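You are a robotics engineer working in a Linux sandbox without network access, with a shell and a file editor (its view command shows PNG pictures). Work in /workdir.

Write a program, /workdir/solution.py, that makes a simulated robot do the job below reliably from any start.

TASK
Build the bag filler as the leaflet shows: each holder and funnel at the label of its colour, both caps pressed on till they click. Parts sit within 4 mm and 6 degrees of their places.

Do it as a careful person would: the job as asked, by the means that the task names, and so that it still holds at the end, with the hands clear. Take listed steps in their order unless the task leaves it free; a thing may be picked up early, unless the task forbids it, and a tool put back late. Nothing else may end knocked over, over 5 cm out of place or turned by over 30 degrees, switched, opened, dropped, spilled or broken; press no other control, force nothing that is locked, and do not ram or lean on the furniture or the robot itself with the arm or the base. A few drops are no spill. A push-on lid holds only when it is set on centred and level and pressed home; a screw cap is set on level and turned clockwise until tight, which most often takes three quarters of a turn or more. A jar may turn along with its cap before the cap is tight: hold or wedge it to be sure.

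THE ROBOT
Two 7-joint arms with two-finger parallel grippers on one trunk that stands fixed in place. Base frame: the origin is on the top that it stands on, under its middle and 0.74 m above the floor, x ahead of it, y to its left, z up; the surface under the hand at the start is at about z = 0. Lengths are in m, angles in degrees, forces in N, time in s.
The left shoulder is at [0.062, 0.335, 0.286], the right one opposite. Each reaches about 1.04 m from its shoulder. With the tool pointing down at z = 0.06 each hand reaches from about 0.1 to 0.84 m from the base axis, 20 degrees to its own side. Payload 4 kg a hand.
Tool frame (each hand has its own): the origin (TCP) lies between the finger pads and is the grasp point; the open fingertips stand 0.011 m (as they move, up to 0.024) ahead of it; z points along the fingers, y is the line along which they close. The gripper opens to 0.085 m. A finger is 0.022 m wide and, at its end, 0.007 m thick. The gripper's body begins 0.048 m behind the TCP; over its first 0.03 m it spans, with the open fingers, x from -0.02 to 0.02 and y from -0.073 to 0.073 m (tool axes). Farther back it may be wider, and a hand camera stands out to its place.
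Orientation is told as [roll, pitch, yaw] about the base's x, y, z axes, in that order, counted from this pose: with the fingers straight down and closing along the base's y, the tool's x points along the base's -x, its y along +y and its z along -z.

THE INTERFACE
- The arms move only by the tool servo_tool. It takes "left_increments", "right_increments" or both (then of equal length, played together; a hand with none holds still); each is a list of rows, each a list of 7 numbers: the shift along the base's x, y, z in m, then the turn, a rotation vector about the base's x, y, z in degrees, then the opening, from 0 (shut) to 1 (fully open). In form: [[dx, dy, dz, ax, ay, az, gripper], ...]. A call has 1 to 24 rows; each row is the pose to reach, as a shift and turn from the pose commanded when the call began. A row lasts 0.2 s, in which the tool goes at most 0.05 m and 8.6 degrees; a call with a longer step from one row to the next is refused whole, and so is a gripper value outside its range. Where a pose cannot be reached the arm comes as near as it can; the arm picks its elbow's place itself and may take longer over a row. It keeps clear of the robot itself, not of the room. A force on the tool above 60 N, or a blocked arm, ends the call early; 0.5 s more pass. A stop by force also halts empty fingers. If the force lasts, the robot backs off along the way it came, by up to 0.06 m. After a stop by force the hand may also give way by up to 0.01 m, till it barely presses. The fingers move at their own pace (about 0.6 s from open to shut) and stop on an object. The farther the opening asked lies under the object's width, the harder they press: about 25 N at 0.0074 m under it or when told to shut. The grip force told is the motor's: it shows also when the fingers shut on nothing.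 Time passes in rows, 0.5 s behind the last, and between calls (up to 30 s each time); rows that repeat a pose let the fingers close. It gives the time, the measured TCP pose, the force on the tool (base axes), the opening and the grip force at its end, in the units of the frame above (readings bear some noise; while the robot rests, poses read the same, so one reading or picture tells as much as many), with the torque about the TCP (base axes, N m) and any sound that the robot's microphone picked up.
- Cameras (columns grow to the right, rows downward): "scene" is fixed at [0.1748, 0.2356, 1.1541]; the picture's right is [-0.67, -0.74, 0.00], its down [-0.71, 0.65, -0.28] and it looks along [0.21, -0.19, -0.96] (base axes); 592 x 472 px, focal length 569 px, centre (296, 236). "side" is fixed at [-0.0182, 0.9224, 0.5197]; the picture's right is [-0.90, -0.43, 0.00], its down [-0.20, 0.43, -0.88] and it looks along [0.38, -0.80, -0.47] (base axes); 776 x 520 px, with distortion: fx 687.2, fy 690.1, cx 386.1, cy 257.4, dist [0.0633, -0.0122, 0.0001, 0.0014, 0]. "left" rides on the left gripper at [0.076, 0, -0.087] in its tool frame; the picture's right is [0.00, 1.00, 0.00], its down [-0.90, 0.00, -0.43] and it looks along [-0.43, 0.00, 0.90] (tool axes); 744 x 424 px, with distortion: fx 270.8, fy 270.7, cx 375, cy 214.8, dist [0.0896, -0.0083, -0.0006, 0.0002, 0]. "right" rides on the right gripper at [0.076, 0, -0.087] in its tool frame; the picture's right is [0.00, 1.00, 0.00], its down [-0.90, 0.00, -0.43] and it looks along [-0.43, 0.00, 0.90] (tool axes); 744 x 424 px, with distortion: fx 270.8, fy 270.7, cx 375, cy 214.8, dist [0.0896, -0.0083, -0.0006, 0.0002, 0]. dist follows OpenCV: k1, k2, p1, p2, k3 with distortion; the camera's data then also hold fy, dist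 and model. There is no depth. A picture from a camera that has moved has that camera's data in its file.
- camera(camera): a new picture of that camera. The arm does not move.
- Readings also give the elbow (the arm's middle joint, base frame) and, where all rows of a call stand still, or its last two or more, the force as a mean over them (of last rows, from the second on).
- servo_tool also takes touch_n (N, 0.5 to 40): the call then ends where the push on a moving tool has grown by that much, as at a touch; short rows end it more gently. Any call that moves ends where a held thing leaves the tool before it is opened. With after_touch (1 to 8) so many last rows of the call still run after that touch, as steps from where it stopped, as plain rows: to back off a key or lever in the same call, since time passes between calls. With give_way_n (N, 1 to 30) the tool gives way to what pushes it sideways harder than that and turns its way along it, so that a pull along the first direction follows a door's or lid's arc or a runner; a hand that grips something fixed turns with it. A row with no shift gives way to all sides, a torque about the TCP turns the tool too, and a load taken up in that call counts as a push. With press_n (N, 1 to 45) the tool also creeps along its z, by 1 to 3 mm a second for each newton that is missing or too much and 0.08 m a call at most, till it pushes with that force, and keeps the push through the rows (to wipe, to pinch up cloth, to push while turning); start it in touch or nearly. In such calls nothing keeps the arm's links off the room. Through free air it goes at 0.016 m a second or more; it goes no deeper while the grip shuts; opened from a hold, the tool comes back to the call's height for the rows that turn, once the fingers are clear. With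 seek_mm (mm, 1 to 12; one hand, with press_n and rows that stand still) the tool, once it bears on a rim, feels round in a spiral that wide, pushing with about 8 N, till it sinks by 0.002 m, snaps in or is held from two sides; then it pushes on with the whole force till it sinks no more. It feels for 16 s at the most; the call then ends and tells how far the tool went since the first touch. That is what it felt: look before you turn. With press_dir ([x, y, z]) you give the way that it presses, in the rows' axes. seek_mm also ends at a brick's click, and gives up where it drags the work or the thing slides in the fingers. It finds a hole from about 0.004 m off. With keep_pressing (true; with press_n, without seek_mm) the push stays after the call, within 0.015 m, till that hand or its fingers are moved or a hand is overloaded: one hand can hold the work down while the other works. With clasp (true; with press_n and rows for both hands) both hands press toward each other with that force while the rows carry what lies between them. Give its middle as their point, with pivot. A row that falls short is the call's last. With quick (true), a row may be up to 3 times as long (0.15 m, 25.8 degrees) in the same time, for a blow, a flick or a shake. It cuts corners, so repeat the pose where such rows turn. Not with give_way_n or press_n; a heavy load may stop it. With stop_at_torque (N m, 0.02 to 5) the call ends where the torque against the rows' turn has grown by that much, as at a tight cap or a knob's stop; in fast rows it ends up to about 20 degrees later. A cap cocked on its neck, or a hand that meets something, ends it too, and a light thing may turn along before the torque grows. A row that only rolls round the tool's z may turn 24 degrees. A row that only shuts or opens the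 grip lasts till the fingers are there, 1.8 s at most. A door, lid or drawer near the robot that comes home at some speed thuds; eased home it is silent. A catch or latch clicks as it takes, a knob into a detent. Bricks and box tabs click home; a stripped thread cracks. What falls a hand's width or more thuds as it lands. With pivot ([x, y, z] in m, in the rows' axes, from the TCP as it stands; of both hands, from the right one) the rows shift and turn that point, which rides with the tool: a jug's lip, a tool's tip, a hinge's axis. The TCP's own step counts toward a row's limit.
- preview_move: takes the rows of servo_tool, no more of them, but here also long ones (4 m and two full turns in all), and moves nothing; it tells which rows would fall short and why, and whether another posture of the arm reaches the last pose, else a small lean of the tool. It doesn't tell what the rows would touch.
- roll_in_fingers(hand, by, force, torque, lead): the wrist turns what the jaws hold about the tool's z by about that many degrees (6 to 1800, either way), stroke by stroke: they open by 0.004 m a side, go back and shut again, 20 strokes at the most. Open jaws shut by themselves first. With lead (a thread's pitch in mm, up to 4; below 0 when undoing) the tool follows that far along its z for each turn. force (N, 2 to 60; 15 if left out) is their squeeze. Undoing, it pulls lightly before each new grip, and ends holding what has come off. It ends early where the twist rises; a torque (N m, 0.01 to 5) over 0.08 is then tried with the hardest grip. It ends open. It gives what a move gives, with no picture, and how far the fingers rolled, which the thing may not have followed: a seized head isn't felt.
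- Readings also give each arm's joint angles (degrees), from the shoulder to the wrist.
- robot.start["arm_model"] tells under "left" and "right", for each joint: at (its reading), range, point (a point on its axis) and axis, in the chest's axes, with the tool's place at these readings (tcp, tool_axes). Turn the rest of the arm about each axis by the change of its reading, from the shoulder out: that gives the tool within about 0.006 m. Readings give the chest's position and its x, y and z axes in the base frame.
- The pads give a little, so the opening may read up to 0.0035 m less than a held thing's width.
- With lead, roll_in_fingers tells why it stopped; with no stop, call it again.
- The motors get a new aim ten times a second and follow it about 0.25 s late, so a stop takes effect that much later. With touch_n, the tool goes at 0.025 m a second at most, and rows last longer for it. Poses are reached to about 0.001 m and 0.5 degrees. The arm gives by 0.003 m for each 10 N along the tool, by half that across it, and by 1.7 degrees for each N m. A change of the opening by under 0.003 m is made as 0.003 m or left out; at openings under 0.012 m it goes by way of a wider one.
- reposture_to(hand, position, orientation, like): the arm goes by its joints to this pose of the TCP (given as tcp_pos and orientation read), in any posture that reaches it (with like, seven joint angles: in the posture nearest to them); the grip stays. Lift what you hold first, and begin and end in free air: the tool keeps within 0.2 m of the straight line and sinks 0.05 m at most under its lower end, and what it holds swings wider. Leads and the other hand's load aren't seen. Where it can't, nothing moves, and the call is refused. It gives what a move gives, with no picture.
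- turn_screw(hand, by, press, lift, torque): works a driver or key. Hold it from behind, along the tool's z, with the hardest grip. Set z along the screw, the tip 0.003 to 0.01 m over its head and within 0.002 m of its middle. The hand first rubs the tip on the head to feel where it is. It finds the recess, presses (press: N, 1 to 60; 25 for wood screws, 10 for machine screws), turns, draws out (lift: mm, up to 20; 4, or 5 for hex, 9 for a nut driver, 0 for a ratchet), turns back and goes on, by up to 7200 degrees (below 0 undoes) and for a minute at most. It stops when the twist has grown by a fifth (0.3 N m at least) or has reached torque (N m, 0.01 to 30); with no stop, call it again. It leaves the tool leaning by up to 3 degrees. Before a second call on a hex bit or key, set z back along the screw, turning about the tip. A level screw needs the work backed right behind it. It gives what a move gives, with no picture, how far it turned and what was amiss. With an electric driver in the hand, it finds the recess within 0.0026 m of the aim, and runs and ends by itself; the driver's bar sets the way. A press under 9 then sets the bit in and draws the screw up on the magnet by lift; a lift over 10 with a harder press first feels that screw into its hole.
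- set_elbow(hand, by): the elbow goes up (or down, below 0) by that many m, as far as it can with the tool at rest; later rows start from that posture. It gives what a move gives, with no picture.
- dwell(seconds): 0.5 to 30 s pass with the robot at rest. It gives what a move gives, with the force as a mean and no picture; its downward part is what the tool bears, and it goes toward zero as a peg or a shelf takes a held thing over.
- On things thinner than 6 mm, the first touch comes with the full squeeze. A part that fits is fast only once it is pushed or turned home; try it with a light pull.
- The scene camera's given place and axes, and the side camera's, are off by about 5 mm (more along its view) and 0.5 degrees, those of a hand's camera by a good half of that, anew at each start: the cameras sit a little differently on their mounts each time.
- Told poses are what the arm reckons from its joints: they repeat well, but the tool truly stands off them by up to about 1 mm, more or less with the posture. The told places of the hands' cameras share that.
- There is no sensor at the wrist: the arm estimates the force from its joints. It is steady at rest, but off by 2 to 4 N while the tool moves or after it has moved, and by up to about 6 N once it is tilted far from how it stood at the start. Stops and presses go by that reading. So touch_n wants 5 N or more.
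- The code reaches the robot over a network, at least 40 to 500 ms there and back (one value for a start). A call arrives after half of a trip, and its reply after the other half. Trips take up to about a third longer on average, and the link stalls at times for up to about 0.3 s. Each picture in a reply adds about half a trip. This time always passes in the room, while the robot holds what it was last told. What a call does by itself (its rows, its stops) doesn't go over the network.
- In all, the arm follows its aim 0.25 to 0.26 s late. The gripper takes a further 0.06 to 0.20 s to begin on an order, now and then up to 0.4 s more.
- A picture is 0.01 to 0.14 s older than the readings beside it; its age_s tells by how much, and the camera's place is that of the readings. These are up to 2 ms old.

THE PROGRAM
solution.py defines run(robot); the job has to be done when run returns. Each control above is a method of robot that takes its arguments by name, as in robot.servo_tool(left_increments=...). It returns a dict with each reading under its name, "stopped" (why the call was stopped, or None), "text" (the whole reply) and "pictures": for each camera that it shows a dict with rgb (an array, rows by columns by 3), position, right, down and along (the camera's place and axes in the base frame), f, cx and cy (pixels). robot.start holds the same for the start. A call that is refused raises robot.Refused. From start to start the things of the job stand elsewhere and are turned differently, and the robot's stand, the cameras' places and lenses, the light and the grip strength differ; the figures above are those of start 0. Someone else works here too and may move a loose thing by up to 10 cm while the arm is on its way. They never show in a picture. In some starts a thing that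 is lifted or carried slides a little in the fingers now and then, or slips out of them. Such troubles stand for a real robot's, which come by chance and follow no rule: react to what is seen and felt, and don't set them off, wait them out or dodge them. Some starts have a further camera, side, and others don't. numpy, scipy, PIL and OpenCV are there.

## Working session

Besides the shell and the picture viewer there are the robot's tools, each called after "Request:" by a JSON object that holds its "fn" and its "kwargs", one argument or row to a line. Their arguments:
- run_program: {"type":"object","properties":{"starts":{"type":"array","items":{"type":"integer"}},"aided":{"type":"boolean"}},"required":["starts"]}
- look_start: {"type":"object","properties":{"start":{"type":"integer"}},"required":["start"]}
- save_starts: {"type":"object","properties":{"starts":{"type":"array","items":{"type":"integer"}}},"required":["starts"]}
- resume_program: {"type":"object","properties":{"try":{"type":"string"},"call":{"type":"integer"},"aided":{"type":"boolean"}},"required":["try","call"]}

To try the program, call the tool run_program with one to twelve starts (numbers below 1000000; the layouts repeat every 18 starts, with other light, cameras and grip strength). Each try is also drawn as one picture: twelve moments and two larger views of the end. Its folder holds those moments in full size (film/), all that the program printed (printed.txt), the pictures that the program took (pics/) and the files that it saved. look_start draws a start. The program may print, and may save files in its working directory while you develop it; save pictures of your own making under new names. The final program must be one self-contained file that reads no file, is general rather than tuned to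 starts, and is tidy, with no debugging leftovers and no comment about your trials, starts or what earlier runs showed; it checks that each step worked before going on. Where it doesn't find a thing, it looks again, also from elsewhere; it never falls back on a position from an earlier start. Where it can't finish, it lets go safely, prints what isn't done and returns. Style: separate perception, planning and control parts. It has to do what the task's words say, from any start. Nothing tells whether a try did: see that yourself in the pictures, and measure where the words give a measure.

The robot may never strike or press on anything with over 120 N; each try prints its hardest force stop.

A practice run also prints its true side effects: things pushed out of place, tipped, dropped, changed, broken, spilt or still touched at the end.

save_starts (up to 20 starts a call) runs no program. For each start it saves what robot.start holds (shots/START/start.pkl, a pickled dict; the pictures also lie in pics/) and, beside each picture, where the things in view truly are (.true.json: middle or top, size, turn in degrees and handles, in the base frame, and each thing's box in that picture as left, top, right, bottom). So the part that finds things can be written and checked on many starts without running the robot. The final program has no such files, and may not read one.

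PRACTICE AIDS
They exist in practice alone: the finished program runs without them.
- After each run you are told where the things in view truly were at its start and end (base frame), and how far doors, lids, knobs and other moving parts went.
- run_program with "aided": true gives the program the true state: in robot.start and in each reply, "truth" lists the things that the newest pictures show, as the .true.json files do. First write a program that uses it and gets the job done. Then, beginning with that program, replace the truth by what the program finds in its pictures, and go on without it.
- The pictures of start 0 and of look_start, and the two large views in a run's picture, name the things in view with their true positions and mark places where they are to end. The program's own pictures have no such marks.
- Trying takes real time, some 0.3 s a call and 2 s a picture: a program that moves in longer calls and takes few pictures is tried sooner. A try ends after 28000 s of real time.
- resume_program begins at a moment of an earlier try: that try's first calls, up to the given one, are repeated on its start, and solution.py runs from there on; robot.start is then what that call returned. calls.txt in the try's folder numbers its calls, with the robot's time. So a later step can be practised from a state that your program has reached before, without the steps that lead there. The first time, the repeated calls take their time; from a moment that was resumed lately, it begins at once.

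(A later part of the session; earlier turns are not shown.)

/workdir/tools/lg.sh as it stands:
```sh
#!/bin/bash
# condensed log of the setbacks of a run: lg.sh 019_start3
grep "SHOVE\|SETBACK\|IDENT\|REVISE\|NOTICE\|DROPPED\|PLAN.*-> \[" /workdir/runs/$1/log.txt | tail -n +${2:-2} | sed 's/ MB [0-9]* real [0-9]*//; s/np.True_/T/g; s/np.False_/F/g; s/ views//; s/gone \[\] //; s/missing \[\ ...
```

```bash
cd /workdir; cat src/60_hand.py; cat tools/dbg.py; cat tools/drop.py
```

```text
# ======================================================================================================
# Control: one hand
# ======================================================================================================

class Setback(Exception):
    """A step did not work out; the job looks again, at the place if one is given, and goes on from what it sees."""

    def __init__(self, reason, place=None):
        super().__init__(reason)
        self.place = place


class Defeat(Exception):
    """The job can't be finished."""


@dataclass
class Load:
    """What a hand holds, how it holds it now, and the stance in which it took it."""
    thing: Thing
    grip: Grip
    origin: Stance


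class Link:
    """The robot, and its newest readings."""

    def __init__(self, robot):
        self.robot, self.readings = robot, robot.start

    def call(self, control, **arguments):
        self.readings = getattr(self.robot, control)(**arguments)
        return self.readings


class Hand:
    """One arm with its gripper. The aim is the pose that the robot was last told, from which it counts its rows."""

    EMPTY_ROW, LOADED_ROW, ROW_DEGREES, MOST_ROWS = 0.036, 0.018, 6.5, 23
    GIVE = np.array([0.00015, 0.00015, 0.0003])

    def __init__(self, link, name):
        self.link, self.name, self.arm = link, name, Kinematics(name)
        self.aim, self.asked_opening = self.pose, FULL_OPENING
        self.load, self.snapped = None, False

    def read(self, what):
        return self.link.readings[f"{self.name}_{what}"]

    @property
    def pose(self):
        pose = shift(*self.read("tcp_pos"))
        pose[:3, :3] = Rotation.from_euler("xyz", self.read("orientation"), degrees=True).as_matrix()
        return pose @ TOOL_DOWN

    @property
    def posture(self):
        return np.array(self.read("joint angles"))

    @property
    def opening(self):
        return self.read("grip_width")

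    def is_at(self, goal, metres=0.004, degrees=2.0):
        return are_near(self.pose, goal, metres, degrees)

    def _call(self, control, goal, **arguments):
        """Makes a call that ends at the goal unless it is stopped; gives the reason of a stop, or ''."""
        reply = self.link.call(control, **arguments)
        stopped = reply["stopped"] or ""
        reached = not stopped and self.is_at(goal, 0.002, 1.0)
        self.aim = nudged(goal, 0.2 * step_between(goal, self.pose)) if reached else self.pose
        self.snapped |= any(sound in str(reply.get("heard")) for sound in ("snap", "click"))
        if self.load and self.opening < self.load.grip.width - 0.0055:
            name, self.load = self.load.thing.kind.name, None
            raise Setback(f"the {name} has slipped out of the {self.name} hand", self.pose[:3, 3])
        return stopped

    def servo(self, poses, **options):
        """Takes the tool through the poses, one row each."""
        grip = float(np.clip(self.asked_opening / FULL_OPENING, 0, 1))
        steps = [step_between(self.aim, pose) for pose in poses]
        rows = [[*step[:3].tolist(), *np.degrees(step[3:]).tolist(), grip] for step in steps]
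        return self._call("servo_tool", poses[-1], **{f"{self.name}_increments": rows}, **options)

    def glide(self, poses, **options):
        """Takes the tool through any number of poses, and brings it to rest."""
        for first in range(0, len(poses), self.MOST_ROWS):
            piece = list(poses[first:first + self.MOST_ROWS])
            stopped = self.servo(piece + piece[-1:], **options)
            if stopped:
                return stopped
        return ""

    def feel(self, goal, row, newtons):
        """Takes the tool straight towards the goal till it meets that much force; whether it did."""
        return bool(self.glide(pose_line(self.aim, goal, row, 2.0), touch_n=newtons))

    def move(self, goal):
        """Takes the tool straight to the goal, through free air."""
        for _ in range(3):
            start = self.aim
            self._mind(self.glide(pose_line(start, goal, 0.02, 4.0)), start)
            if self.is_at(goal, 0.002, 1.0):
                return
        raise Setback(f"the {self.name} hand doesn't get where it should")

    def _mind(self, stopped, came_from):
        """Backs off from whatever has stopped the arm in free air."""
        if stopped and "left the tool" not in stopped:
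            place = self.pose[:3, 3]
            self.glide(pose_line(self.aim, came_from, 0.01, 2.0)[:3])
            raise Setback(f"the {self.name} arm has met something", place)

    def press(self, newtons, **options):
        """Pushes down with that force, then eases off where the tool has got to."""
        self.servo([self.aim] * 10, press_n=newtons, press_dir=[0, 0, -1], **options)
        pose = self.pose
        self.aim = pose @ shift(*-self.GIVE * (self.read("force") @ pose[:3, :3]))
        self.glide(pose_line(self.aim, pose, 0.003, 2.0))

    def set_opening(self, opening):
        self.asked_opening = opening
        self.servo([self.aim] * 2)

    def reposture(self, posture):
        """Takes the arm to the posture by its joints; whether the robot would."""
        start, goal = self.aim, self.arm.tool(posture)
        angles = Rotation.from_matrix((goal @ TOOL_DOWN)[:3, :3]).as_euler("xyz", degrees=True)
        try:
            self._mind(self._call("reposture_to", goal, hand=self.name, position=goal[:3, 3].tolist(),
                                  orientation=angles.tolist(), like=posture.tolist()), start)
        except self.link.robot.Refused:
            return False
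        return True

    def _rows_along(self, route):
        """The tool poses of a route, thinned out to what the arm covers in one row each."""
        metres = self.LOADED_ROW if self.load else self.EMPTY_ROW
        poses = [pose for a, b in itertools.pairwise([self.aim, *self.arm.chain(route)[0]])
                 for pose in pose_line(a, b, metres / 3, self.ROW_DEGREES / 3)]
        rows = [self.aim]
        for pose, following in itertools.pairwise(poses):
            if not are_near(rows[-1], following, metres, self.ROW_DEGREES):
                rows.append(pose)
        return rows[1:] + poses[-1:]

    def _run(self, space, route, arrived):
        """Runs a route, putting the elbow back on it where it has drifted, till it ends or the arm falls short."""
        done = 0
        while done < len(route):
            count = space.safe_drift(self.posture, route[done:])
            if count:
                done += count
                rows = [self.aim, *self._rows_along(route[done - count:done])]
                stopped = self.glide(rows[1:])
                self._mind(stopped, rows[max(np.argmin([apart(row, self.pose)[0] for row in rows]) - 2, 0)])
                if stopped:
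                    return
            else:
                ahead = range(min(done + 10, len(route)), done, -1)
                done = next((end for end in ahead if space.passable(self.posture, route[end - 1])), done + 1)
            drifted = not arrived() if done == len(route) else np.abs(self.posture - route[done - 1]).max() > 6
            if (drifted or not count) and not self.reposture(route[done - 1]):
                return

    def travel(self, space, goal, onward=()):
        """Goes to a pose (or a posture) through free air, ending so that the onward poses can be reached."""
        def arrived():
            if np.ndim(goal) == 1:
                return np.abs(self.arm.links(self.posture)[1] - self.arm.links(goal)[1]).max() < 0.04
            return self.is_at(goal) and space.lead_on(self.posture, onward, space.LEAST_LINK_GAP)[0]

        for attempt in range(4):
            if arrived():
                return True
            route = space.route(self.posture, goal, onward, seed=attempt)
            if route is not None:
                self._run(space, space.lowered(self.posture, route) if self.load else route, arrived)
            elif attempt:
                return False
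        return arrived()


# ---------------- development hooks (not part of the final file)
import pickle,time,traceback,resource
_LOG=open('log.txt','w');_VIEWS=[];_S={'truth':[],'n':0,'job':None,'t0':time.time()}
def L(*a): print(*a,file=_LOG,flush=True)
def _mm(v): return np.round(np.asarray(v)*1000,1).tolist()
_KN={'filler base':BASE,'funnel deck':DECK,'locking cap':CAP,'upright':UPRIGHT,'stopper':STOPPER}
def _err(thing):
    c=[t for t in _S['truth'] if (_KN.get(t['name']) or {'holder':HOLDER,'funnel':FUNNEL}.get(t['name'].split()[-1])) is thing.kind]
    if not c: return ''
    t=min(c,key=lambda t:np.linalg.norm(thing.middle-t['centre']))
    return f"err{_mm(thing.middle-t['centre'])} tilt {angle_between(thing.pose[:3,2],Z):.1f}/{t['tilt']}"+(f" dyaw {(heading(thing.pose[:,0])-t['yaw']+90)%180-90:.1f}" if thing.kind.period else '')
_call=Link.call
def _logged(s,c,**a):
    t=s.readings['time'];_S['n']+=1;h=a.get('hand') or ('left' if 'left_increments' in a else 'right')
    try: o=_call(s,c,**a)
    except s.robot.Refused as e: L('   REFUSED',c,str(e)[:200]);raise
    L('  ',_S['n'],c[:5],h[0],len(a.get(h+'_increments',[])),{k:v for k,v in a.items() if 'incr' not in k and k not in('hand','position','orientation','like')} or '',f"t{o['time']:.0f}",_mm(o[h+'_tcp_pos']),'F',o[h+'_force'],'w',round(o[h+'_grip_width']*1000,1),(o['stopped'] or '').split(': ',1)[-1].replace('the force on the tool changed by as much as was asked','TOUCH').split('; the comm')[0][:150],{k:v for k,v in o.items() if k not in _KEYS and 'allow' not in k and 'mean' not in k and 'stopped' not in k and 'so far' not in k} or '')
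    return o
Link.call=_logged
def _look(s,hand):
    o=s.link.robot.camera(camera=hand.name);_S['n']+=1;_S['truth']=o.get('truth') or [];p=o['pictures'][hand.name]
    _VIEWS.append(dict(n=_S['n'],tag=traceback.extract_stack()[-2].name,hand=hand.name,pic={**p,'rgb':cv2.imencode('.png',np.asarray(p['rgb'],np.uint8))[1]},truth=o.get('truth'),w=hand.opening,tool=hand.pose,q={k:h.posture for k,h in s.hands.items()},mount=s.mounts[hand.name].copy(),
        things=[(t.kind.name,t.pose.copy(),t.colour) for t in s.scene.things] if s.scene else [],load=hand.load and (hand.load.thing.kind.name,hand.pose@inverse(hand.load.grip.tool),hand.load.thing.colour)))
    L('  ',_S['n'],'LOOK',hand.name[0],'view',len(_VIEWS)-1,_VIEWS[-1]['tag'])
    return View(p,s.mounts[hand.name],hand.opening)
Scout.look=_look
def _wrap(name):
    f=globals()[name]
    def g(thing,*a,**k):
        sc,seen=f(thing,*a,**k);L('     ',name,thing.kind.name,round(float(sc),2),'moved',_mm(seen.middle-thing.middle),round(apart(seen.pose,thing.pose)[1],1),_err(seen));return sc,seen
    globals()[name]=g
_wrap('followed')
_sih=seen_in_hand
def seen_in_hand(thing,view,downs):
    seen=_sih(thing,view,downs);L('      inhand',thing.kind.name,round(float(support(seen,[view])),2),'moved',_mm(seen.middle-thing.middle),round(apart(seen.pose,thing.pose)[1],1),_err(seen));return seen
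_nt=next_move
def next_move(scene,chance=None):
    t0=time.process_time();tr=_nt(scene,chance)
    if isinstance(tr,Shove): L('PLAN call',_S['n'],'SHOVE',tr.thing.kind.name,tr.thing.middle.round(3),tr.hand,'tilt %.0f'%tilts_of(tr.start),_mm((tr.end-tr.start)[:2,3]),'cpu %.0f'%(time.process_time()-t0))
    elif tr: a,b=tr.taking,tr.setting;L('PLAN call',_S['n'],tr.thing.colour,tr.thing.kind.name,tr.thing.middle.round(3),'->',tr.slot.name if tr.slot else b.thing.middle.round(3),a.hand,'grip',GRIPS[a.thing.kind].index(a.grip)//24,f"tilts {tilts_of(a.tool):.0f}/{tilts_of(b.tool):.0f} cpu {time.process_time()-t0:.0f} MB {resource.getrusage(0).ru_maxrss//1024} real {time.time()-_S['t0']:.0f}")
    return tr
_si=Setback.__init__
def _si2(s,r,place=None): _si(s,r,place);L('SETBACK',r)
Setback.__init__=_si2
_run=run
def run(robot):
    global _KEYS
    _KEYS=set(robot.start)
    try: _run(robot)
    finally:
        pickle.dump(_VIEWS,open('views.pkl','wb'));print('calls',_S['n'],'views',len(_VIEWS),'cpu',round(time.process_time()),'real',round(time.time()-_S['t0']),'MB',resource.getrusage(0).ru_maxrss//1024)
_idf=Scene.identify
def _idf2(s,thing,views):
    t0=time.process_time();_idf(s,thing,views);r=thing in s.loose;L('IDENT',thing.kind.name,r,len(views),'views',thing.middle.round(3),'sup %.2f'%support(thing,views,s.others(thing)),_err(thing),'cpu %.0f'%(time.process_time()-t0));return r
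Scene.identify=_idf2
_rev=Scene.revise
def _rev2(s,views,anyhow=True):
    t0=time.process_time();old=list(s.things);_rev(s,views,anyhow)
    L('REVISE',len(views),'views cpu %.0f'%(time.process_time()-t0),'gone',[t.kind.name for t in old if t not in s.things],'new',[(t.kind.name,t.middle.round(3).tolist(),round(float(support(t,nearest_views(views,t.middle,6),s.others(t))),2),_err(t),t.doubted) for t in s.things if t not in old and (len(old)>4 or t.doubted)][:4],'missing',[k.name for k,_ in s.missing()])
Scene.revise=_rev2

_low=Space.lowered
def _low2(s,start,route):
    r=_low(s,start,route);f=lambda q:(s.arm.chain(q)[0][:,2,3]*1000).round()
    L('      lowered mean z %.0f -> %.0f'%(f(route).mean(),f(r).mean()),len(route),len(r));return r
Space.lowered=_low2
_notice=Scene.notice
def _notice2(s,view,but=None):
    r=_notice(s,view,but)
    if r: L('NOTICE',[(t.kind.name,t.middle.round(3).tolist(),_err(t)) for t in s.things if t.doubted and t is not but])
    return r
Scene.notice=_notice2

# ---------------- practice hook: lets go of the load on purpose, to exercise the recovery
_DROP={'rng':None,'load':None,'at':None,'done':Counter(),'moved':0.0}
_DROP_P={HOLDER:0.3,UPRIGHT:0.5,DECK:DECK_P,CAP:0.4,FUNNEL:0.35,STOPPER:0.35}
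_servo=Hand.servo
def _servo2(s,poses,**o):
    D=_DROP
    if D['rng'] is None: D['rng']=np.random.default_rng(int(abs(s.pose[0,3])*1e5)+SALT+int(s.link.robot.start['pictures']['left']['rgb'].sum())%1000)
    if s.load and not o:
        if D['load'] is not s.load:
            k=s.load.thing.kind;D['load']=s.load;D['moved']=0.0;far=np.linalg.norm((s.load.origin.thing.middle-_JOB[0].scene.base.middle)[:2])
            D['at']=D['rng'].uniform(0.03,far+(0.2 if k is DECK else 0.05)) if D['rng'].uniform()<_DROP_P[k] and D['done'][k]<(1 if k is DECK else 2) else None
        if D['at']:
            gone=D['moved']+np.cumsum([apart(a,b)[0] for a,b in itertools.pairwise([s.aim,*poses])]);D['moved']=gone[-1]
            if gone[-1]>D['at']:
                i=min(int(np.argmax(gone>D['at'])),20);poses=list(poses[:i+3]);poses+=poses[-1:]*(i+3-len(poses));D['at']=None;D['done'][s.load.thing.kind]+=1
                steps=[step_between(s.aim,p) for p in poses];g=s.asked_opening/FULL_OPENING
                rows=[[*st[:3].tolist(),*np.degrees(st[3:]).tolist(),g if j<i else min(1,(s.load.grip.width+0.008)/FULL_OPENING)] for j,st in enumerate(steps)]
                load,s.load=s.load,None;s._call('servo_tool',poses[-1],**{s.name+'_increments':rows});_servo(s,[s.aim]*3)
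                L('DROPPED',load.thing.kind.name,_mm(s.pose[:3,3]));s.load=load;return _servo(s,[s.aim]*2)
    return _servo(s,poses,**o)
Hand.servo=_servo2
_JOB=[];_sinit=Scout.__init__
def _sinit2(s,robot): _JOB.append(s);_sinit(s,robot)
Scout.__init__=_sinit2
```

```bash
cd /workdir; for s in 8 9; do echo "=== $s"; tools/lg.sh 019_start$s 2 190 | head -70; done
```

```text
=== 8
DROPPED holder [311.6, -24.7, 82.7]
SETBACK the holder has slipped out of the left hand
REVISE 3 cpu 3 new [('holder', [0.298, -0.073, 0.026], 0.68, 'err[1.2, -1.0, 0.0] tilt 0.0/0 dyaw 0.2', False)] 
SETBACK the right arm found no way
SETBACK the right arm found no way
SETBACK the right arm found no way
SETBACK the right arm found no way
SETBACK the holder isn't between the fingers
IDENT holder True 4 [ 0.2   -0.302  0.034] sup 0.72 err[0.1, -0.2, 0.0] tilt 0.0/0 dyaw -0.4 cpu 5
SETBACK the upright has slipped out of the left hand
REVISE 3 cpu 3 new [('upright', [0.509, 0.439, 0.078], 0.71, 'err[-0.0, -0.4, 0.0] tilt 0.0/0 dyaw 0.0', False)] 
DROPPED upright [485.1, 137.0, 160.6]
SETBACK the upright has slipped out of the left hand
REVISE 3 cpu 102 missing ['upright']
REVISE 21 cpu 128 new [('upright', [0.007, 0.527, 0.083], 0.52, 'err[-412.2, 281.4, 71.7] tilt 121.9/87 dyaw -63.4', T)] 
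IDENT upright False 4 [0.006 0.527 0.084] sup 0.00 err[-412.8, 281.2, 73.0] tilt 121.5/87 dyaw -64.3 cpu 99
REVISE 25 cpu 13 new [('upright', [0.419, 0.246, 0.01], 0.7, 'err[-0.2, -0.2, -1.3] tilt 87.2/87 dyaw 2.1', False)] 
IDENT upright True 4 [0.419 0.245 0.011] sup 0.71 err[-0.2, -0.6, -0.5] tilt 86.8/87 dyaw -2.6 cpu 2
DROPPED upright [346.8, 135.1, 134.3]
SETBACK the upright has slipped out of the left hand
REVISE 3 cpu 65 new [('upright', [0.403, 0.165, 0.021], 0.78, 'err[-0.3, 0.2, 0.3] tilt 103.1/103 dyaw 1.5', True)] 
IDENT upright True 4 [0.403 0.165 0.021] sup 0.69 err[-0.3, 0.0, -0.2] tilt 102.8/103 dyaw 3.0 cpu 3
DROPPED deck [404.0, 230.1, 118.2]
SETBACK the deck has slipped out of the left hand
REVISE 3 cpu 8 new [('deck', [0.373, 0.237, 0.009], 0.5, 'err[0.3, -0.8, -0.6] tilt 0.0/3 dyaw -0.4', False)] 
DROPPED cap [263.7, 240.6, 144.0]
SETBACK the cap has slipped out of the left hand
REVISE 3 cpu 4 new [('cap', [0.323, 0.226, 0.01], 0.82, 'err[-0.6, -0.5, -0.5] tilt 0.0/180', False)] 
NOTICE [('cap', [0.387, 0.456, 0.018], 'err[-0.2, -0.4, -0.5] tilt 0.0/0')]
SETBACK something near the cap seems to have been moved
IDENT cap True 4 [0.387 0.455 0.018] sup 0.79 err[-0.3, -0.6, -0.5] tilt 0.0/0 cpu 2
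DROPPED cap [430.6, 405.4, 78.4]
SETBACK the cap has slipped out of the left hand
REVISE 3 cpu 4 new [('cap', [0.404, 0.438, 0.018], 0.81, 'err[0.2, -0.2, -0.5] tilt 0.0/0', False)] 
SETBACK the first cap would not go in
SETBACK the first cap would not go in
SETBACK the first cap would not go in
IDENT cap True 4 [0.322 0.227 0.01 ] sup 0.77 err[-0.6, -0.4, -0.5] tilt 0.0/180 cpu 3
SETBACK the first cap would not go in
SETBACK the first cap would not go in
SETBACK the first cap would not go in
IDENT cap True 4 [0.322 0.218 0.01 ] sup 0.80 err[-0.5, -0.8, -0.5] tilt 0.0/180 cpu 4
SETBACK the first cap would not go in
SETBACK the first cap would not go in
SETBACK the first cap would not go in
SETBACK the first cap would not go in
SETBACK the first cap would not go in
SETBACK the first cap would not go in
=== 9
IDENT stopper True 4 [ 0.183 -0.178  0.047] sup 0.68 err[-0.1, -0.4, 0.0] tilt 0.0/0 cpu 2
SETBACK the holder has slipped out of the right hand
REVISE 3 cpu 5 new [('holder', [0.223, 0.098, 0.023], 0.8, 'err[0.4, 0.5, -0.5] tilt 93.6/93 dyaw -0.2', False)] 
IDENT holder True 4 [0.223 0.099 0.023] sup 0.81 err[0.5, 0.6, -0.5] tilt 93.5/93 dyaw -0.4 cpu 7
DROPPED holder [186.1, 162.6, 72.9]
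SETBACK the holder has slipped out of the left hand
REVISE 3 cpu 4 new [('holder', [0.156, 0.111, 0.018], 0.84, 'err[-0.3, 0.7, 0.2] tilt 90.7/90 dyaw -0.3', False)] 
IDENT holder True 4 [0.156 0.111 0.018] sup 0.76 err[-0.0, 0.7, 0.2] tilt 90.5/90 dyaw -0.4 cpu 5
DROPPED holder [223.3, 240.7, 104.9]
SETBACK the holder has slipped out of the right hand
REVISE 3 cpu 22 new [('holder', [0.166, 0.259, 0.052], 0.7, 'err[0.2, 0.1, 0.1] tilt 0.0/0 dyaw 0.8', True)] 
IDENT holder True 4 [0.166 0.259 0.052] sup 0.68 err[0.2, 0.1, 0.4] tilt 0.0/0 dyaw 0.8 cpu 6
SETBACK the holder has slipped out of the right hand
REVISE 3 cpu 27 new [('holder', [0.239, 0.257, 0.043], 0.73, 'err[0.2, 0.4, 0.2] tilt 73.2/73 dyaw 0.1', True)] 
IDENT holder True 4 [0.239 0.257 0.043] sup 0.76 err[0.4, 0.4, 0.3] tilt 72.8/73 dyaw -0.2 cpu 6
DROPPED upright [435.0, 384.4, 176.8]
SETBACK the upright has slipped out of the left hand
REVISE 3 cpu 4 new [('upright', [0.493, 0.478, 0.007], 0.77, 'err[-0.2, 0.0, 0.7] tilt 90.9/90 dyaw -2.4', False)] 
IDENT upright True 4 [0.492 0.478 0.006] sup 0.74 err[-0.6, 0.2, 0.2] tilt 90.3/90 dyaw 49.8 cpu 3
PLAN call 366 brown upright [0.492 0.478 0.006] -> [0.132 0.768 0.006] left grip 4 tilts 0/0 cpu 12
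SETBACK the upright is not as it was seen before
IDENT upright True 4 [0.492 0.478 0.006] sup 0.72 err[-0.6, -0.1, 0.3] tilt 90.3/90 dyaw 56.6 cpu 3
PLAN call 382 brown upright [0.492 0.478 0.006] -> [0.132 0.768 0.006] left grip 4 tilts 0/0 cpu 12
SETBACK the upright is not as it was seen before
IDENT upright True 4 [0.492 0.478 0.006] sup 0.75 err[-0.5, -0.3, 0.1] tilt 90.2/90 dyaw 50.0 cpu 3
PLAN call 394 brown upright [0.492 0.478 0.006] -> [0.132 0.768 0.006] left grip 4 tilts 0/0 cpu 12
SETBACK the upright is not as it was seen before
IDENT upright True 4 [0.492 0.478 0.006] sup 0.74 err[-0.5, -0.3, 0.1] tilt 90.1/90 dyaw 84.3 cpu 3
PLAN call 406 brown upright [0.492 0.478 0.006] -> [0.132 0.768 0.006] left grip 4 tilts 0/0 cpu 11
SETBACK the upright is not as it was seen before
IDENT upright True 4 [0.492 0.478 0.006] sup 0.74 err[-0.6, -0.1, 0.2] tilt 90.2/90 dyaw 62.8 cpu 3
PLAN call 418 brown upright [0.492 0.478 0.006] -> [0.132 0.768 0.006] left grip 5 tilts 0/0 cpu 10
SETBACK the upright is not as it was seen before
IDENT upright True 4 [0.492 0.478 0.006] sup 0.73 err[-0.5, -0.1, 0.0] tilt 90.2/90 dyaw 36.2 cpu 3
PLAN call 432 brown upright [0.492 0.478 0.006] -> [0.132 0.768 0.006] left grip 5 tilts 0/0 cpu 11
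SETBACK the upright is not as it was seen before
IDENT upright True 4 [0.492 0.478 0.006] sup 0.74 err[-0.6, -0.1, 0.2] tilt 90.2/90 dyaw 52.1 cpu 3
PLAN call 444 brown upright [0.492 0.478 0.006] -> [0.132 0.768 0.006] left grip 4 tilts 0/0 cpu 11
SETBACK the upright is not as it was seen before
IDENT upright True 4 [0.492 0.478 0.006] sup 0.74 err[-0.5, -0.2, 0.3] tilt 90.2/90 dyaw 66.3 cpu 3
PLAN call 456 brown upright [0.492 0.478 0.006] -> [0.132 0.768 0.006] left grip 5 tilts 1/0 cpu 11
SETBACK the upright is not as it was seen before
IDENT upright True 4 [0.492 0.478 0.006] sup 0.74 err[-0.6, -0.3, -0.0] tilt 90.1/90 dyaw 54.9 cpu 3
PLAN call 468 brown upright [0.492 0.478 0.006] -> [0.132 0.768 0.006] left grip 4 tilts 0/0 cpu 10
SETBACK the upright is not as it was seen before
IDENT upright True 4 [0.492 0.478 0.006] sup 0.75 err[-0.6, -0.2, 0.1] tilt 90.2/90 dyaw -15.5 cpu 2
PLAN call 480 brown upright [0.492 0.478 0.006] -> [0.132 0.768 0.006] left grip 5 tilts 0/0 cpu 8
IDENT upright True 4 [0.132 0.768 0.006] sup 0.72 err[0.5, 0.1, 0.3] tilt 90.3/90 dyaw 57.4 cpu 3
DROPPED upright [124.6, 634.0, 83.9]
SETBACK the upright has slipped out of the left hand
REVISE 3 cpu 3 new [('upright', [0.091, 0.665, 0.007], 0.61, 'err[0.4, -0.3, 0.7] tilt 90.0/90 dyaw -80.1', False)] 
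IDENT upright True 4 [0.091 0.664 0.006] sup 0.79 err[0.4, -0.7, 0.0] tilt 90.2/90 dyaw -0.1 cpu 2
DROPPED cap [299.1, 425.0, 91.3]
SETBACK the cap has slipped out of the left hand
REVISE 3 cpu 3 new [('cap', [0.293, 0.466, 0.017], 0.82, 'err[-0.4, 0.5, -0.5] tilt 0.0/0', False)] 
DROPPED cap [427.7, 372.9, 147.5]
SETBACK the cap has slipped out of the left hand
REVISE 3 cpu 4 new [('cap', [0.404, 0.391, 0.018], 0.75, 'err[0.1, 0.7, -0.5] tilt 0.0/0', False)] 
DROPPED funnel [407.1, 64.5, 177.9]
SETBACK the funnel has slipped out of the right hand
REVISE 3 cpu 3 new [('funnel', [0.35, 0.074, 0.025], 0.63, 'err[-0.4, 1.5, -0.7] tilt 81.8/85', False)] 
IDENT funnel True 4 [0.351 0.073 0.027] sup 0.75 err[0.7, 0.4, 1.0] tilt 85.5/85 cpu 4
DROPPED stopper [319.6, 19.9, 149.5]
SETBACK the stopper has slipped out of the left hand
REVISE 3 cpu 2 new [('stopper', [0.308, -0.019, 0.047], 0.75, 'err[0.6, 0.8, 0.0] tilt 0.0/0', False)] 
DROPPED stopper [303.3, 189.0, 213.3]
SETBACK the stopper has slipped out of the left hand
REVISE 3 cpu 16 new [('stopper', [0.36, 0.22, 0.025], 0.86, 'err[0.3, 0.0, -0.2] tilt 63.3/64', True)] 
IDENT stopper True 4 [0.36  0.22  0.025] sup 0.79 err[0.5, 0.3, -0.3] tilt 63.5/64 cpu 3
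NOTICE [('upright', [0.18, 0.263, 0.076], 'err[-0.1, 0.3, 0.2] tilt 0.1/0 dyaw -0.1')]
```

```bash
cd /workdir; cat src/40_kin.py
```

```text
# ======================================================================================================
# Planning: the arm's kinematics and its room
# ======================================================================================================

HANDS = ("left", "right")
TOOL_DOWN = np.diag([-1.0, 1.0, -1.0, 1.0])
CAMERA_MOUNT = frame(Y, unit(np.array([-0.903, 0, -0.429])), unit(np.array([-0.429, 0, 0.903])), (0.076, 0, -0.087))
FULL_OPENING = 0.085
UPPER_ARM, FOREARM, WRIST_TO_TCP = 0.4208, 0.3143, 0.3095
JOINT_LOW = np.array([-172, -123, -125, 10, -172, 5, -172])
JOINT_HIGH = np.array([172, 123, 125, 144, 172, 115, 172])
JOINT_RESERVE = np.array([6, 4, 6, 1.5, 6, 4, 6])
STEEPEST_SLOPE, DEEPEST_GRAZE = 2.0, -0.015
SWIVELS = (-75, -55, -40, -25, 0, 25, 40, 55, 75)


def fingertip_lead(opening):
    """How far the fingertips stand ahead of the TCP: the fingers swing on links as they close."""
    return np.sqrt(0.0575 ** 2 - (opening / 2 - 0.0057) ** 2) - 0.0328


def finger_spheres(opening):
    """The pads of both fingers as rows of x, y, z and radius in the tool frame."""
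    tip, inner = fingertip_lead(opening), opening / 2
    return np.array([(x, side * (inner + radius), tip - back, radius)
                     for side in (-1, 1)
                     for back, radius in ((0.003, 0.0037), (0.011, 0.0045), (0.02, 0.0055), (0.031, 0.007))
                     for x in (radius - 0.0115, 0, 0.0115 - radius)])


def finger_corners(opening):
    return np.array([(x, side * (opening / 2 + out), fingertip_lead(opening), 0)
                     for side in (-1, 1) for out in (0, 0.007) for x in (-0.011, 0.011)])


def hand_spheres(opening):
    """The gripper behind its pads, with the wrist and the cameras."""
    tip, inner = fingertip_lead(opening), opening / 2
    knuckle = 0.063 - 0.012 * (1 - opening / FULL_OPENING)
    links = [(inner + 0.009, tip - 0.045, 0.012), (inner + 0.022, tip - 0.052, 0.011),
             ((inner + 0.022 + knuckle) / 2, tip - 0.073, 0.012), (knuckle, tip - 0.094, 0.013),
             (inner / 2 + 0.011, tip / 2 - 0.063, 0.013), (0.035, -0.085, 0.018)]
    rows = [(x, side * y, z, radius) for y, z, radius in links for side in (-1, 1) for x in (-0.007, 0.007)]
    rows += [(0, 0, -0.087, 0.024), (0, 0, -0.11, 0.043), (0, 0, -0.145, 0.048), (0, 0, -0.185, 0.048),
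             (0, 0, -0.225, 0.046), (0, 0, -0.265, 0.046),
             (0.082, 0, -0.098, 0.023), (0.052, 0, -0.112, 0.015), (-0.038, 0, -0.103, 0.022),
             (0.057, -0.027, -0.158, 0.026), (0.057, 0, -0.158, 0.026), (0.057, 0.027, -0.158, 0.026)]
    return np.array(rows)


def gripper_spheres(opening):
    return np.vstack([finger_spheres(opening), hand_spheres(opening)])


def spheres_at(poses, spheres):
    """The spheres' middles for each of the poses."""
    return spheres[:, :3] @ poses[:, :3, :3].transpose(0, 2, 1) + poses[:, None, :3, 3]


def sphere_gaps(solids, poses, spheres):
    """For each pose, the least gap between the spheres and the solids."""
    return (distance_to(solids, spheres_at(np.asarray(poses), spheres)) - spheres[:, 3]).min(1)


class Kinematics:
    """One arm. Postures are rows of seven joint angles, as the robot reads them."""

    LINK_RADII = np.array([0.052, 0.052, 0.052, 0.055, 0.055, 0.05, 0.046, 0.045, 0.045, 0.045])

    def __init__(self, hand):
        side = 1 if hand == "left" else -1
        self.shoulder = np.array([0.06, 0.33 * side, 0.2859])
        self.signs = np.array([-side, 1, side, 1, side, 1, side])
        self.offsets = [self.shoulder, 0 * X, 0.0118 * side * Y, UPPER_ARM * Z, -0.0128 * side * Y,
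                        FOREARM * Z, -0.0003 * side * Y]
        self.column = cylinder(0.05, (0, 0.33), *self.shoulder[:2])

    def chain(self, postures):
        """Tool poses, and a point on and the direction of each joint's axis."""
        angles = np.radians(np.atleast_2d(postures) * self.signs)
        count = len(angles)
        axes, place = np.tile(np.eye(3), (count, 1, 1)), np.zeros((count, 3))
        points, directions = np.zeros((2, count, 7, 3))
        for joint, offset in enumerate(self.offsets):
            about, first, second = (1, 2, 0) if joint % 2 else (2, 0, 1)
            place = place + axes @ offset
            points[:, joint], directions[:, joint] = place, axes[:, :, about] * self.signs[joint]
            cos, sin = np.cos(angles[:, joint, None]), np.sin(angles[:, joint, None])
            a, b = axes[:, :, first].copy(), axes[:, :, second].copy()
            axes[:, :, first], axes[:, :, second] = cos * a + sin * b, cos * b - sin * a
        tools = np.tile(np.eye(4), (count, 1, 1))
        tools[:, :3, :3] = axes * [-1, -1, 1]
        tools[:, :3, 3] = place + WRIST_TO_TCP * axes[:, :, 2]
        return tools, points, directions

    def tool(self, posture):
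        return self.chain(posture)[0][0]

    def links(self, postures):
        """Tool poses, and the middles of the spheres that cover the arm from the shoulder to the wrist."""
        tools, points, directions = self.chain(postures)
        shoulder, elbow, wrist = points[:, 1], points[:, 3], points[:, 5]
        spheres = [shoulder + share * (elbow - shoulder) for share in (0.25, 0.5, 0.75)]
        spheres += [elbow + side * directions[:, 3] for side in (-0.022, 0.022)]
        spheres += [elbow + share * (wrist - elbow) for share in (0.25, 0.5, 0.75)]
        spheres += [wrist + side * directions[:, 5] for side in (-0.015, 0.015)]
        return tools, np.stack(spheres, 1)

    def follow(self, postures, goal, steps=6):
        """Where the arm ends when it takes the tool straight to the goal with the least joint motion."""
        postures = np.array(np.atleast_2d(postures), float)
        for left in list(range(steps, 0, -1)) + [1, 1, 1]:
            tools, points, directions = self.chain(postures)
            miss = np.hstack([goal[..., :3, 3] - tools[:, :3, 3], Rotation.from_matrix(
                goal[..., :3, :3] @ tools[:, :3, :3].transpose(0, 2, 1)).as_rotvec()])
            jacobian = np.concatenate([np.cross(directions, tools[:, None, :3, 3] - points), directions], 2)
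            weights = np.linalg.solve(jacobian.transpose(0, 2, 1) @ jacobian + 1e-5 * np.eye(6), miss[..., None])
            postures += np.degrees(np.clip(jacobian @ weights / left, -0.5, 0.5))[..., 0]
        return postures, (np.linalg.norm(miss, axis=1) < 0.001) & in_range(postures)

    def track(self, posture, poses):
        """The postures in which the arm takes the tool through closely spaced poses, as far as it gets."""
        postures = []
        for pose in poses:
            posture, good = self.follow(posture, pose, steps=1)
            if not good[0]:
                break
            postures.append(posture[0])
        return np.reshape(postures, (-1, 7))

    def postures(self, goal, swivels=SWIVELS):
        """Postures within the joints' ranges that put the tool at the goal, for some swivels of the elbow."""
        to_wrist = goal[:3, 3] - WRIST_TO_TCP * goal[:3, 2] - self.shoulder
        span = np.linalg.norm(to_wrist)
        if not 0.23 < span < 0.735:
            return np.zeros((0, 7))
        bend = np.arccos((span ** 2 - UPPER_ARM ** 2 - FOREARM ** 2) / (2 * UPPER_ARM * FOREARM))
        along = (span ** 2 + UPPER_ARM ** 2 - FOREARM ** 2) / (2 * span)
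        aside = unit(np.cross(Z, to_wrist))
        above = np.cross(to_wrist / span, aside)
        guesses = []
        for swivel in np.radians(swivels):
            elbow = along * to_wrist / span + np.sqrt(UPPER_ARM ** 2 - along ** 2) * (
                np.cos(swivel) * above + np.sin(swivel) * aside)
            upper, fore = unit(elbow), unit(to_wrist - elbow)
            hinge = unit(np.cross(upper, fore))
            shoulder = np.column_stack([np.cross(hinge, upper), hinge, upper])
            wrist = np.array([np.cross(hinge, fore), hinge, fore]) @ goal[:3, :3] * [-1, -1, 1]
            guesses += [np.r_[self._ball_angles(shoulder, flip), bend, self._ball_angles(wrist, 1)] for flip in (1, -1)]
        postures, good = self.follow(np.degrees(guesses) * self.signs, goal, steps=1)
        return postures[good & in_range(postures, JOINT_RESERVE)]

    def aimed(self, postures, directions):
        """The postures with their wrists bent so that the tool points along the directions."""
        straight = self.chain(postures * [1, 1, 1, 1, 0, 0, 0])[0][:, :3, :3] * [-1, -1, 1]
        x, y, z = np.einsum("nij,ni->jn", straight, unit(directions))
        wrists = np.degrees(np.column_stack([np.arctan2(y, x), np.arccos(np.clip(z, -1, 1))])) * self.signs[4:6]
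        return np.hstack([postures[:, :4], wrists, postures[:, 6:]])

    @staticmethod
    def _ball_angles(axes, flip):
        return (np.arctan2(flip * axes[1, 2], flip * axes[0, 2]), flip * np.arccos(np.clip(axes[2, 2], -1, 1)),
                np.arctan2(flip * axes[2, 1], -flip * axes[2, 0]))

    def solids(self, posture):
        """The whole arm as an obstacle."""
        tools, middles = self.links(posture)
        hand = gripper_spheres(FULL_OPENING)
        hand = hand[(hand[:, 3] > 0.02) | (hand[:, 0] == 0)]
        balls = list(zip(middles[0], self.LINK_RADII + 0.015)) + list(zip(carry(tools[0], hand[:, :3]), hand[:, 3] + 0.02))
        return [self.column] + [Solid(shift(*middle), (radius,) * 3, radius) for middle, radius in balls]


class Space:
    """What one arm, with the spheres that ride on its tool, has to keep clear of."""

    LINK_GAP, LEAST_LINK_GAP = 0.022, 0.006

    def __init__(self, arm, solids, riders, gap=0.018):
        self.arm, self.solids, self.riders, self.gap = arm, solids, riders, gap

    def link_gaps(self, postures):
        return (distance_to(self.solids, self.arm.links(postures)[1]) - self.arm.LINK_RADII).min(1)

    def rider_gaps(self, postures):
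        """For each posture, the gap of each sphere that rides on the tool, also to the arm's own shoulder."""
        tools, middles = self.arm.links(postures)
        points = spheres_at(tools, self.riders)
        gaps = distance_to([*self.solids, self.arm.column], points, 0.08)
        for sphere in range(3):
            gaps = np.minimum(gaps, np.linalg.norm(points - middles[:, sphere, None], axis=2) - 0.06)
        return gaps - self.riders[:, 3]

    def judge(self, postures):
        """Which postures of a run are free, and which will do: near a tight end, the run may be about as tight."""
        gone = 0.0003 * np.r_[0, np.cumsum(np.abs(np.diff(postures, axis=0)).max(1))][:, None]
        free, after_start, before_end = np.ones((3, len(postures)), bool)
        for gaps, wanted in ((self.link_gaps(postures)[:, None], self.LINK_GAP), (self.rider_gaps(postures), self.gap)):
            free &= gaps.min(1) > wanted
            for good, each in ((after_start, gaps[0] + gone - 0.002), (before_end, gaps[-1] + gone[-1] - gone - 0.002)):
                good &= (gaps > np.clip(each.min(1, keepdims=True), np.minimum(each, 0.004), wanted)).all(1)
        return free, after_start, before_end

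    def clear_along(self, postures):
        _, after_start, before_end = self.judge(postures)
        return (after_start | before_end).all()

    def passable(self, start, end):
        return all(self.clear_along(joint_line(start, end, spacing)) for spacing in (10.0, 2.0))

    def lead_on(self, postures, onward, gap):
        """Which of the postures let the tool go on through the onward poses, the links clear by gap."""
        good = self.link_gaps(postures) > gap
        for pose in onward:
            postures, reached = self.arm.follow(postures, pose)
            good &= reached & (self.link_gaps(postures) > gap)
        return good

    def postures(self, goal, onward=()):
        postures = self.arm.postures(goal)
        return postures[self.lead_on(postures, onward, self.LINK_GAP)] if len(postures) else postures

    def route(self, start, goal, onward=(), seed=0):
        """Closely spaced postures from start to a goal pose or a goal posture; None if none are found."""
        if np.ndim(goal) == 1:
            ends = np.array([goal], float)
        elif sphere_gaps(self.solids, [goal], self.riders)[0] < DEEPEST_GRAZE:
            return None
        else:
            line = pose_line(self.arm.tool(start), goal, 0.015, 3.0)
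            run = self.arm.track(start, line)
            if len(run) == len(line) and self.lead_on(run[-1:], onward, self.LINK_GAP * 0.7)[0] \
                    and self.clear_along(np.vstack([start, run])):
                return run
            ends = self.postures(goal, onward)
        corners = len(ends) and self._search(start, ends, np.random.default_rng(seed))
        return np.vstack([joint_line(a, b, 3.0)[1:] for a, b in itertools.pairwise(corners)]) if corners else None

    def _search(self, start, ends, chance, rounds=500):
        """The corners of a free path, found by growing paths from the start and from the ends till they meet."""
        nearest = ends[np.argmin(joint_travel(ends, start))]
        if self.passable(start, nearest):
            return [start, nearest]
        trees, found = ([[start]], [[end] for end in ends]), []
        for _ in range(rounds):
            own, other = sorted(trees, key=lambda tree: len(tree) * chance.uniform())
            first = self._grow(own, self._sample(*(tree[chance.integers(len(tree))][-1] for tree in (own, other)), chance))
            second = first and self._grow(other, first[-1])
            if second and np.allclose(first[-1], second[-1]):
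                found.append(self._shortened((first + second[-2::-1])[::1 if own is trees[0] else -1], chance))
            if len(found) == 3:
                break
        return min(found, key=lambda path: joint_travel(np.array(path[1:]), path[:-1]).sum(), default=None)

    def _grow(self, tree, target):
        """Adds to the tree the path that ends nearest to the target, led on towards it for as long as that is free."""
        path = tree[np.argmin(joint_travel(np.array([path[-1] for path in tree]), target))]
        line = joint_line(path[-1], target, 3.0)
        free, good, _ = self.judge(line)
        reached = np.flatnonzero(free & np.logical_and.accumulate(good))
        if len(reached) and reached[-1] >= min(3, len(line) - 1):
            tree.append([*path, line[reached[-1]]])
            return tree[-1]
        return None

    def _sample(self, near, far, chance, count=12):
        """A posture on the way from near to far or beside it, its tool much where theirs are; a free one if it can be."""
        share = chance.uniform() ** 2
        goal = nudged(self.arm.tool(near), share * step_between(self.arm.tool(near), self.arm.tool(far)))
        goals = np.array([nudged(goal, step) for step in chance.normal((0, 0, 0.03, 0, 0, 0), (0.06, 0.06, 0.04, 0.2, 0.2, 0.2), (count, 6))])
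        postures = self.arm.follow(near + share * (far - near) + chance.normal(0, 30, (count, 7)), goals, steps=1)[0]
        postures = np.clip(postures, JOINT_LOW + 2 * JOINT_RESERVE, JOINT_HIGH - 2 * JOINT_RESERVE)
        return postures[np.argmax(self._free(postures))]

    def _free(self, postures):
        return self.judge(postures)[0]

    def _shortened(self, corners, chance, cuts=20):
        """The path with free short cuts taken between chance points on it."""
        for _ in range(cuts if len(corners) > 2 else 0):
            first, last = np.sort(chance.choice(len(corners) - 1, 2, replace=False))
            start, end = (corners[index] + share * (corners[index + 1] - corners[index])
                          for index, share in zip((first, last), chance.uniform(size=2)))
            if self._free([start, end]).all() and self.passable(start, end):
                corners = [*corners[:first + 1], start, end, *corners[last + 1:]]
        for index in range(len(corners) - 2, 0, -1):
            if self.passable(corners[index - 1], corners[index + 1]):
                del corners[index]
        return corners

    def lowered(self, start, route):
        """The route with the tool kept as low as there is room for, so that a load has not far to fall."""
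        postures = route = np.vstack([start, route])
        tools, rooms, free = self.arm.chain(route)[0], np.zeros(len(route)), np.ones(len(route), bool)
        free[[0, -1]] = False
        for depth in np.arange(0.008, 0.3, 0.008):
            postures, reached = self.arm.follow(postures, shift(z=-depth) @ tools, steps=1)
            free &= reached & self._free(postures)
            rooms[free] = depth - 0.004
        gone = np.r_[0, np.cumsum(np.linalg.norm(np.diff(tools[:, :3, 3], axis=0), axis=1))]
        drops = (rooms + STEEPEST_SLOPE * np.abs(gone - gone[:, None])).min(1)
        for share in (1, 0.8, 0.5):
            postures, reached = self.arm.follow(route, np.array([shift(z=-share * drop) for drop in drops]) @ tools)
            run = np.vstack([joint_line(a, b, 3.0)[1:] for a, b in itertools.pairwise(postures)])
            if reached.all() and self.clear_along(np.vstack([start, run])):
                return run
        return route[1:]

    def safe_drift(self, posture, route):
        """How many of the route's tool poses the arm can run through while it picks its elbow itself."""
        run = self.arm.track(posture, self.arm.chain(route)[0])
        if not len(run):
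            return 0
        planned = route[:len(run)]
        floor = np.minimum(self.link_gaps(planned) - 0.004, 2 * self.LEAST_LINK_GAP)
        good = (self.link_gaps(run) > floor) & (np.abs(run - planned).max(1) < 32)
        good &= self.rider_gaps((run + planned) / 2).min(1) > np.minimum(self.rider_gaps(planned).min(1), self.gap) - 0.008
        return len(run) if good.all() else int(np.argmin(good))


def in_range(postures, reserve=0):
    return ((postures > JOINT_LOW + reserve) & (postures < JOINT_HIGH - reserve)).all(-1)


def joint_travel(a, b):
    return np.linalg.norm((a - b) * [1, 1, 1, 1, 0.7, 0.7, 0.5], axis=-1)


def joint_line(start, end, spacing):
    return np.linspace(start, end, int(np.abs(end - start).max() / spacing) + 2)


def pose_line(start, end, metres, degrees):
    """Poses after start, up to end, in equal steps no longer than given."""
    step = step_between(start, end)
    count = int(max(np.linalg.norm(step[:3]) / metres, np.degrees(np.linalg.norm(step[3:])) / degrees)) + 1
    return [nudged(start, step * (index + 1) / count) for index in range(count)]
```

```bash
cd /workdir; grep -n "found no way" runs/019_start8/log.txt | head; awk 'NR>=118 && NR<=175' runs/019_start8/log.txt | cut -c1-200
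```

```text
151:SETBACK the right arm found no way
161:SETBACK the right arm found no way
215:SETBACK the right arm found no way
225:SETBACK the right arm found no way
   107 servo l 3  t260 [297.3, -72.9, 93.0] F [0.4, -0.2, -1.7] w 36.0  
      lowered mean z 101 -> 95 19 20
   108 servo l 6  t263 [310.4, -14.1, 84.0] F [0.4, -1.7, -1.4] w 36.0  
   109 repos l 0  t264 [310.4, -14.0, 84.8] F [0.4, -1.5, -0.3] w 36.0  
   110 servo l 9  t267 [321.5, 103.5, 111.4] F [0.8, -1.4, -0.7] w 36.0  
   111 LOOK l view 31 _lined_up
      inhand holder 0.68 moved [-0.1, -0.0, 0.0] 0.0 err[0.7, -0.4, -0.1] tilt 0.4/0 dyaw 0.2
      followed base 0.83 moved [-0.0, 0.0, -0.1] 0.0 err[0.3, -0.1, 0.9] tilt 0.0/0 dyaw -0.1
   112 servo l 3  t270 [321.0, 104.4, 84.9] F [-0.3, 0.7, 0.0] w 36.0  
   113 LOOK l view 32 _lined_up
      inhand holder 0.73 moved [-0.2, -0.2, 0.1] 0.0 err[0.1, 0.0, 0.5] tilt 0.3/0 dyaw -0.3
      followed base 0.85 moved [-0.2, -0.1, 0.0] 0.0 err[0.1, -0.2, 0.9] tilt 0.0/0 dyaw -0.1
   114 servo l 2  t272 [321.1, 104.4, 85.1] F [-0.3, 0.7, 0.0] w 36.0  
   115 servo l 13 {'touch_n': 6.0} t275 [320.7, 104.3, 71.7] F [-0.2, -0.2, 0.4] w 36.0 TOUCH 
   116 servo l 2  t276 [320.8, 104.2, 71.6] F [0.0, -0.5, -0.4] w 56.1  
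   117 servo l 6 {'touch_n': 12.0} t278 [321.0, 103.8, 91.6] F [-1.1, -1.0, -0.6] w 56.1  
   118 servo l 4  t280 [320.8, 104.0, 142.2] F [-0.2, 0.1, -1.6] w 56.1  
   119 LOOK l view 33 confirm
      followed holder 0.71 moved [-0.1, 0.4, 0.2] 0.3 err[-0.0, 0.1, 0.1] tilt 0.2/0 dyaw 0.1
PLAN call 119 green holder [ 0.201 -0.302  0.034] -> green holder right grip 3 tilts 15/15 cpu 0 MB 402 real 245
   120 servo l 18  t285 [162.4, 505.6, 270.5] F [0.5, -0.3, -0.4] w 56.1  
   121 servo r 6  t287 [216.1, -380.7, 179.7] F [1.6, 1.0, 2.1] w 85.2  
   122 repos r 0  t289 [215.7, -380.9, 180.6] F [0.6, 1.8, 0.7] w 85.2  
   123 servo r 3  t291 [208.8, -350.5, 137.4] F [-1.4, -0.1, 0.1] w 85.2  
   124 repos r 0  t293 [208.9, -350.6, 137.3] F [0.3, 0.0, -1.0] w 85.2  
   125 servo r 4  t294 [225.5, -300.2, 125.8] F [-1.4, 0.5, 1.4] w 85.2  
   126 repos r 0  t296 [225.0, -300.7, 125.9] F [-1.9, 0.1, -0.1] w 85.2  
   127 servo r 2  t298 [225.6, -300.4, 125.9] F [-1.7, 0.3, -0.4] w 85.2  
   128 repos r 0  t299 [225.6, -300.4, 125.9] F [-1.9, 0.3, -0.5] w 85.2  
   129 servo r 2  t300 [225.6, -300.4, 125.9] F [-1.7, 0.3, -0.5] w 85.2  
   130 repos r 0  t301 [225.6, -300.4, 125.9] F [-1.8, 0.3, -0.5] w 85.2  
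   131 servo r 2  t302 [225.6, -300.4, 125.9] F [-1.8, 0.3, -0.4] w 85.2  
   132 repos r 0  t303 [225.6, -300.4, 125.9] F [-1.9, 0.3, -0.5] w 85.2  
SETBACK the right arm found no way
PLAN call 132 green holder [ 0.201 -0.302  0.034] -> green holder right grip 3 tilts 15/15 cpu 1 MB 402 real 254
   133 servo r 2  t305 [225.6, -300.4, 125.9] F [-1.8, 0.3, -0.4] w 85.2  
   134 repos r 0  t306 [225.6, -300.4, 125.9] F [-1.8, 0.3, -0.5] w 85.2  
   135 servo r 2  t307 [225.6, -300.4, 125.9] F [-1.9, 0.3, -0.5] w 85.2  
   136 repos r 0  t308 [225.6, -300.4, 125.9] F [-1.8, 0.3, -0.4] w 85.2  
   137 servo r 2  t309 [225.6, -300.4, 125.9] F [-1.8, 0.3, -0.5] w 85.2  
   138 repos r 0  t310 [225.6, -300.4, 125.9] F [-1.8, 0.3, -0.5] w 85.2  
   139 servo r 2  t311 [225.6, -300.4, 125.9] F [-1.9, 0.3, -0.5] w 85.2  
   140 repos r 0  t312 [225.6, -300.4, 125.9] F [-1.9, 0.4, -0.4] w 85.2  
SETBACK the right arm found no way
PLAN call 140 red holder [ 0.24  -0.373  0.034] -> red holder right grip 3 tilts 15/15 cpu 1 MB 402 real 260
   141 servo r 5  t314 [254.1, -353.8, 125.6] F [-1.1, 0.2, 1.7] w 85.2  
   142 repos r 0  t316 [253.6, -354.1, 126.0] F [-0.5, 0.1, 0.7] w 85.2  
   143 servo r 3  t317 [262.7, -381.8, 125.9] F [-0.7, 1.2, -0.4] w 85.2  
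   144 servo r 2  t318 [262.6, -381.8, 125.8] F [-0.8, 1.2, -0.6] w 72.0  
   145 LOOK r view 34 take
      followed holder 0.68 moved [-0.2, -0.7, 0.0] 0.0 err[0.4, -0.3, 0.0] tilt 0.0/0 dyaw 0.3
   146 servo r 2  t320 [262.6, -381.8, 125.8] F [-0.7, 1.2, -0.6] w 72.0  
   147 servo r 16 {'touch_n': 6.0} t324 [245.2, -375.7, 57.6] F [0.0, 0.4, -0.2] w 72.0  
   148 LOOK r view 35 _grasp
      followed holder 0.76 moved [-0.1, -0.2, -0.1] 0.4 err[0.3, -0.5, -0.0] tilt 0.2/0 dyaw -0.1
   149 servo r 2  t327 [245.4, -375.8, 57.8] F [-0.2, 0.5, 0.2] w 51.9  
   150 servo r 5 {'touch_n': 12.0} t329 [245.2, -376.2, 70.0] F [-0.1, 0.7, -1.3] w 51.9  
   151 servo r 5  t330 [245.6, -375.6, 147.8] F [-0.9, -0.3, -0.2] w 51.9  
```

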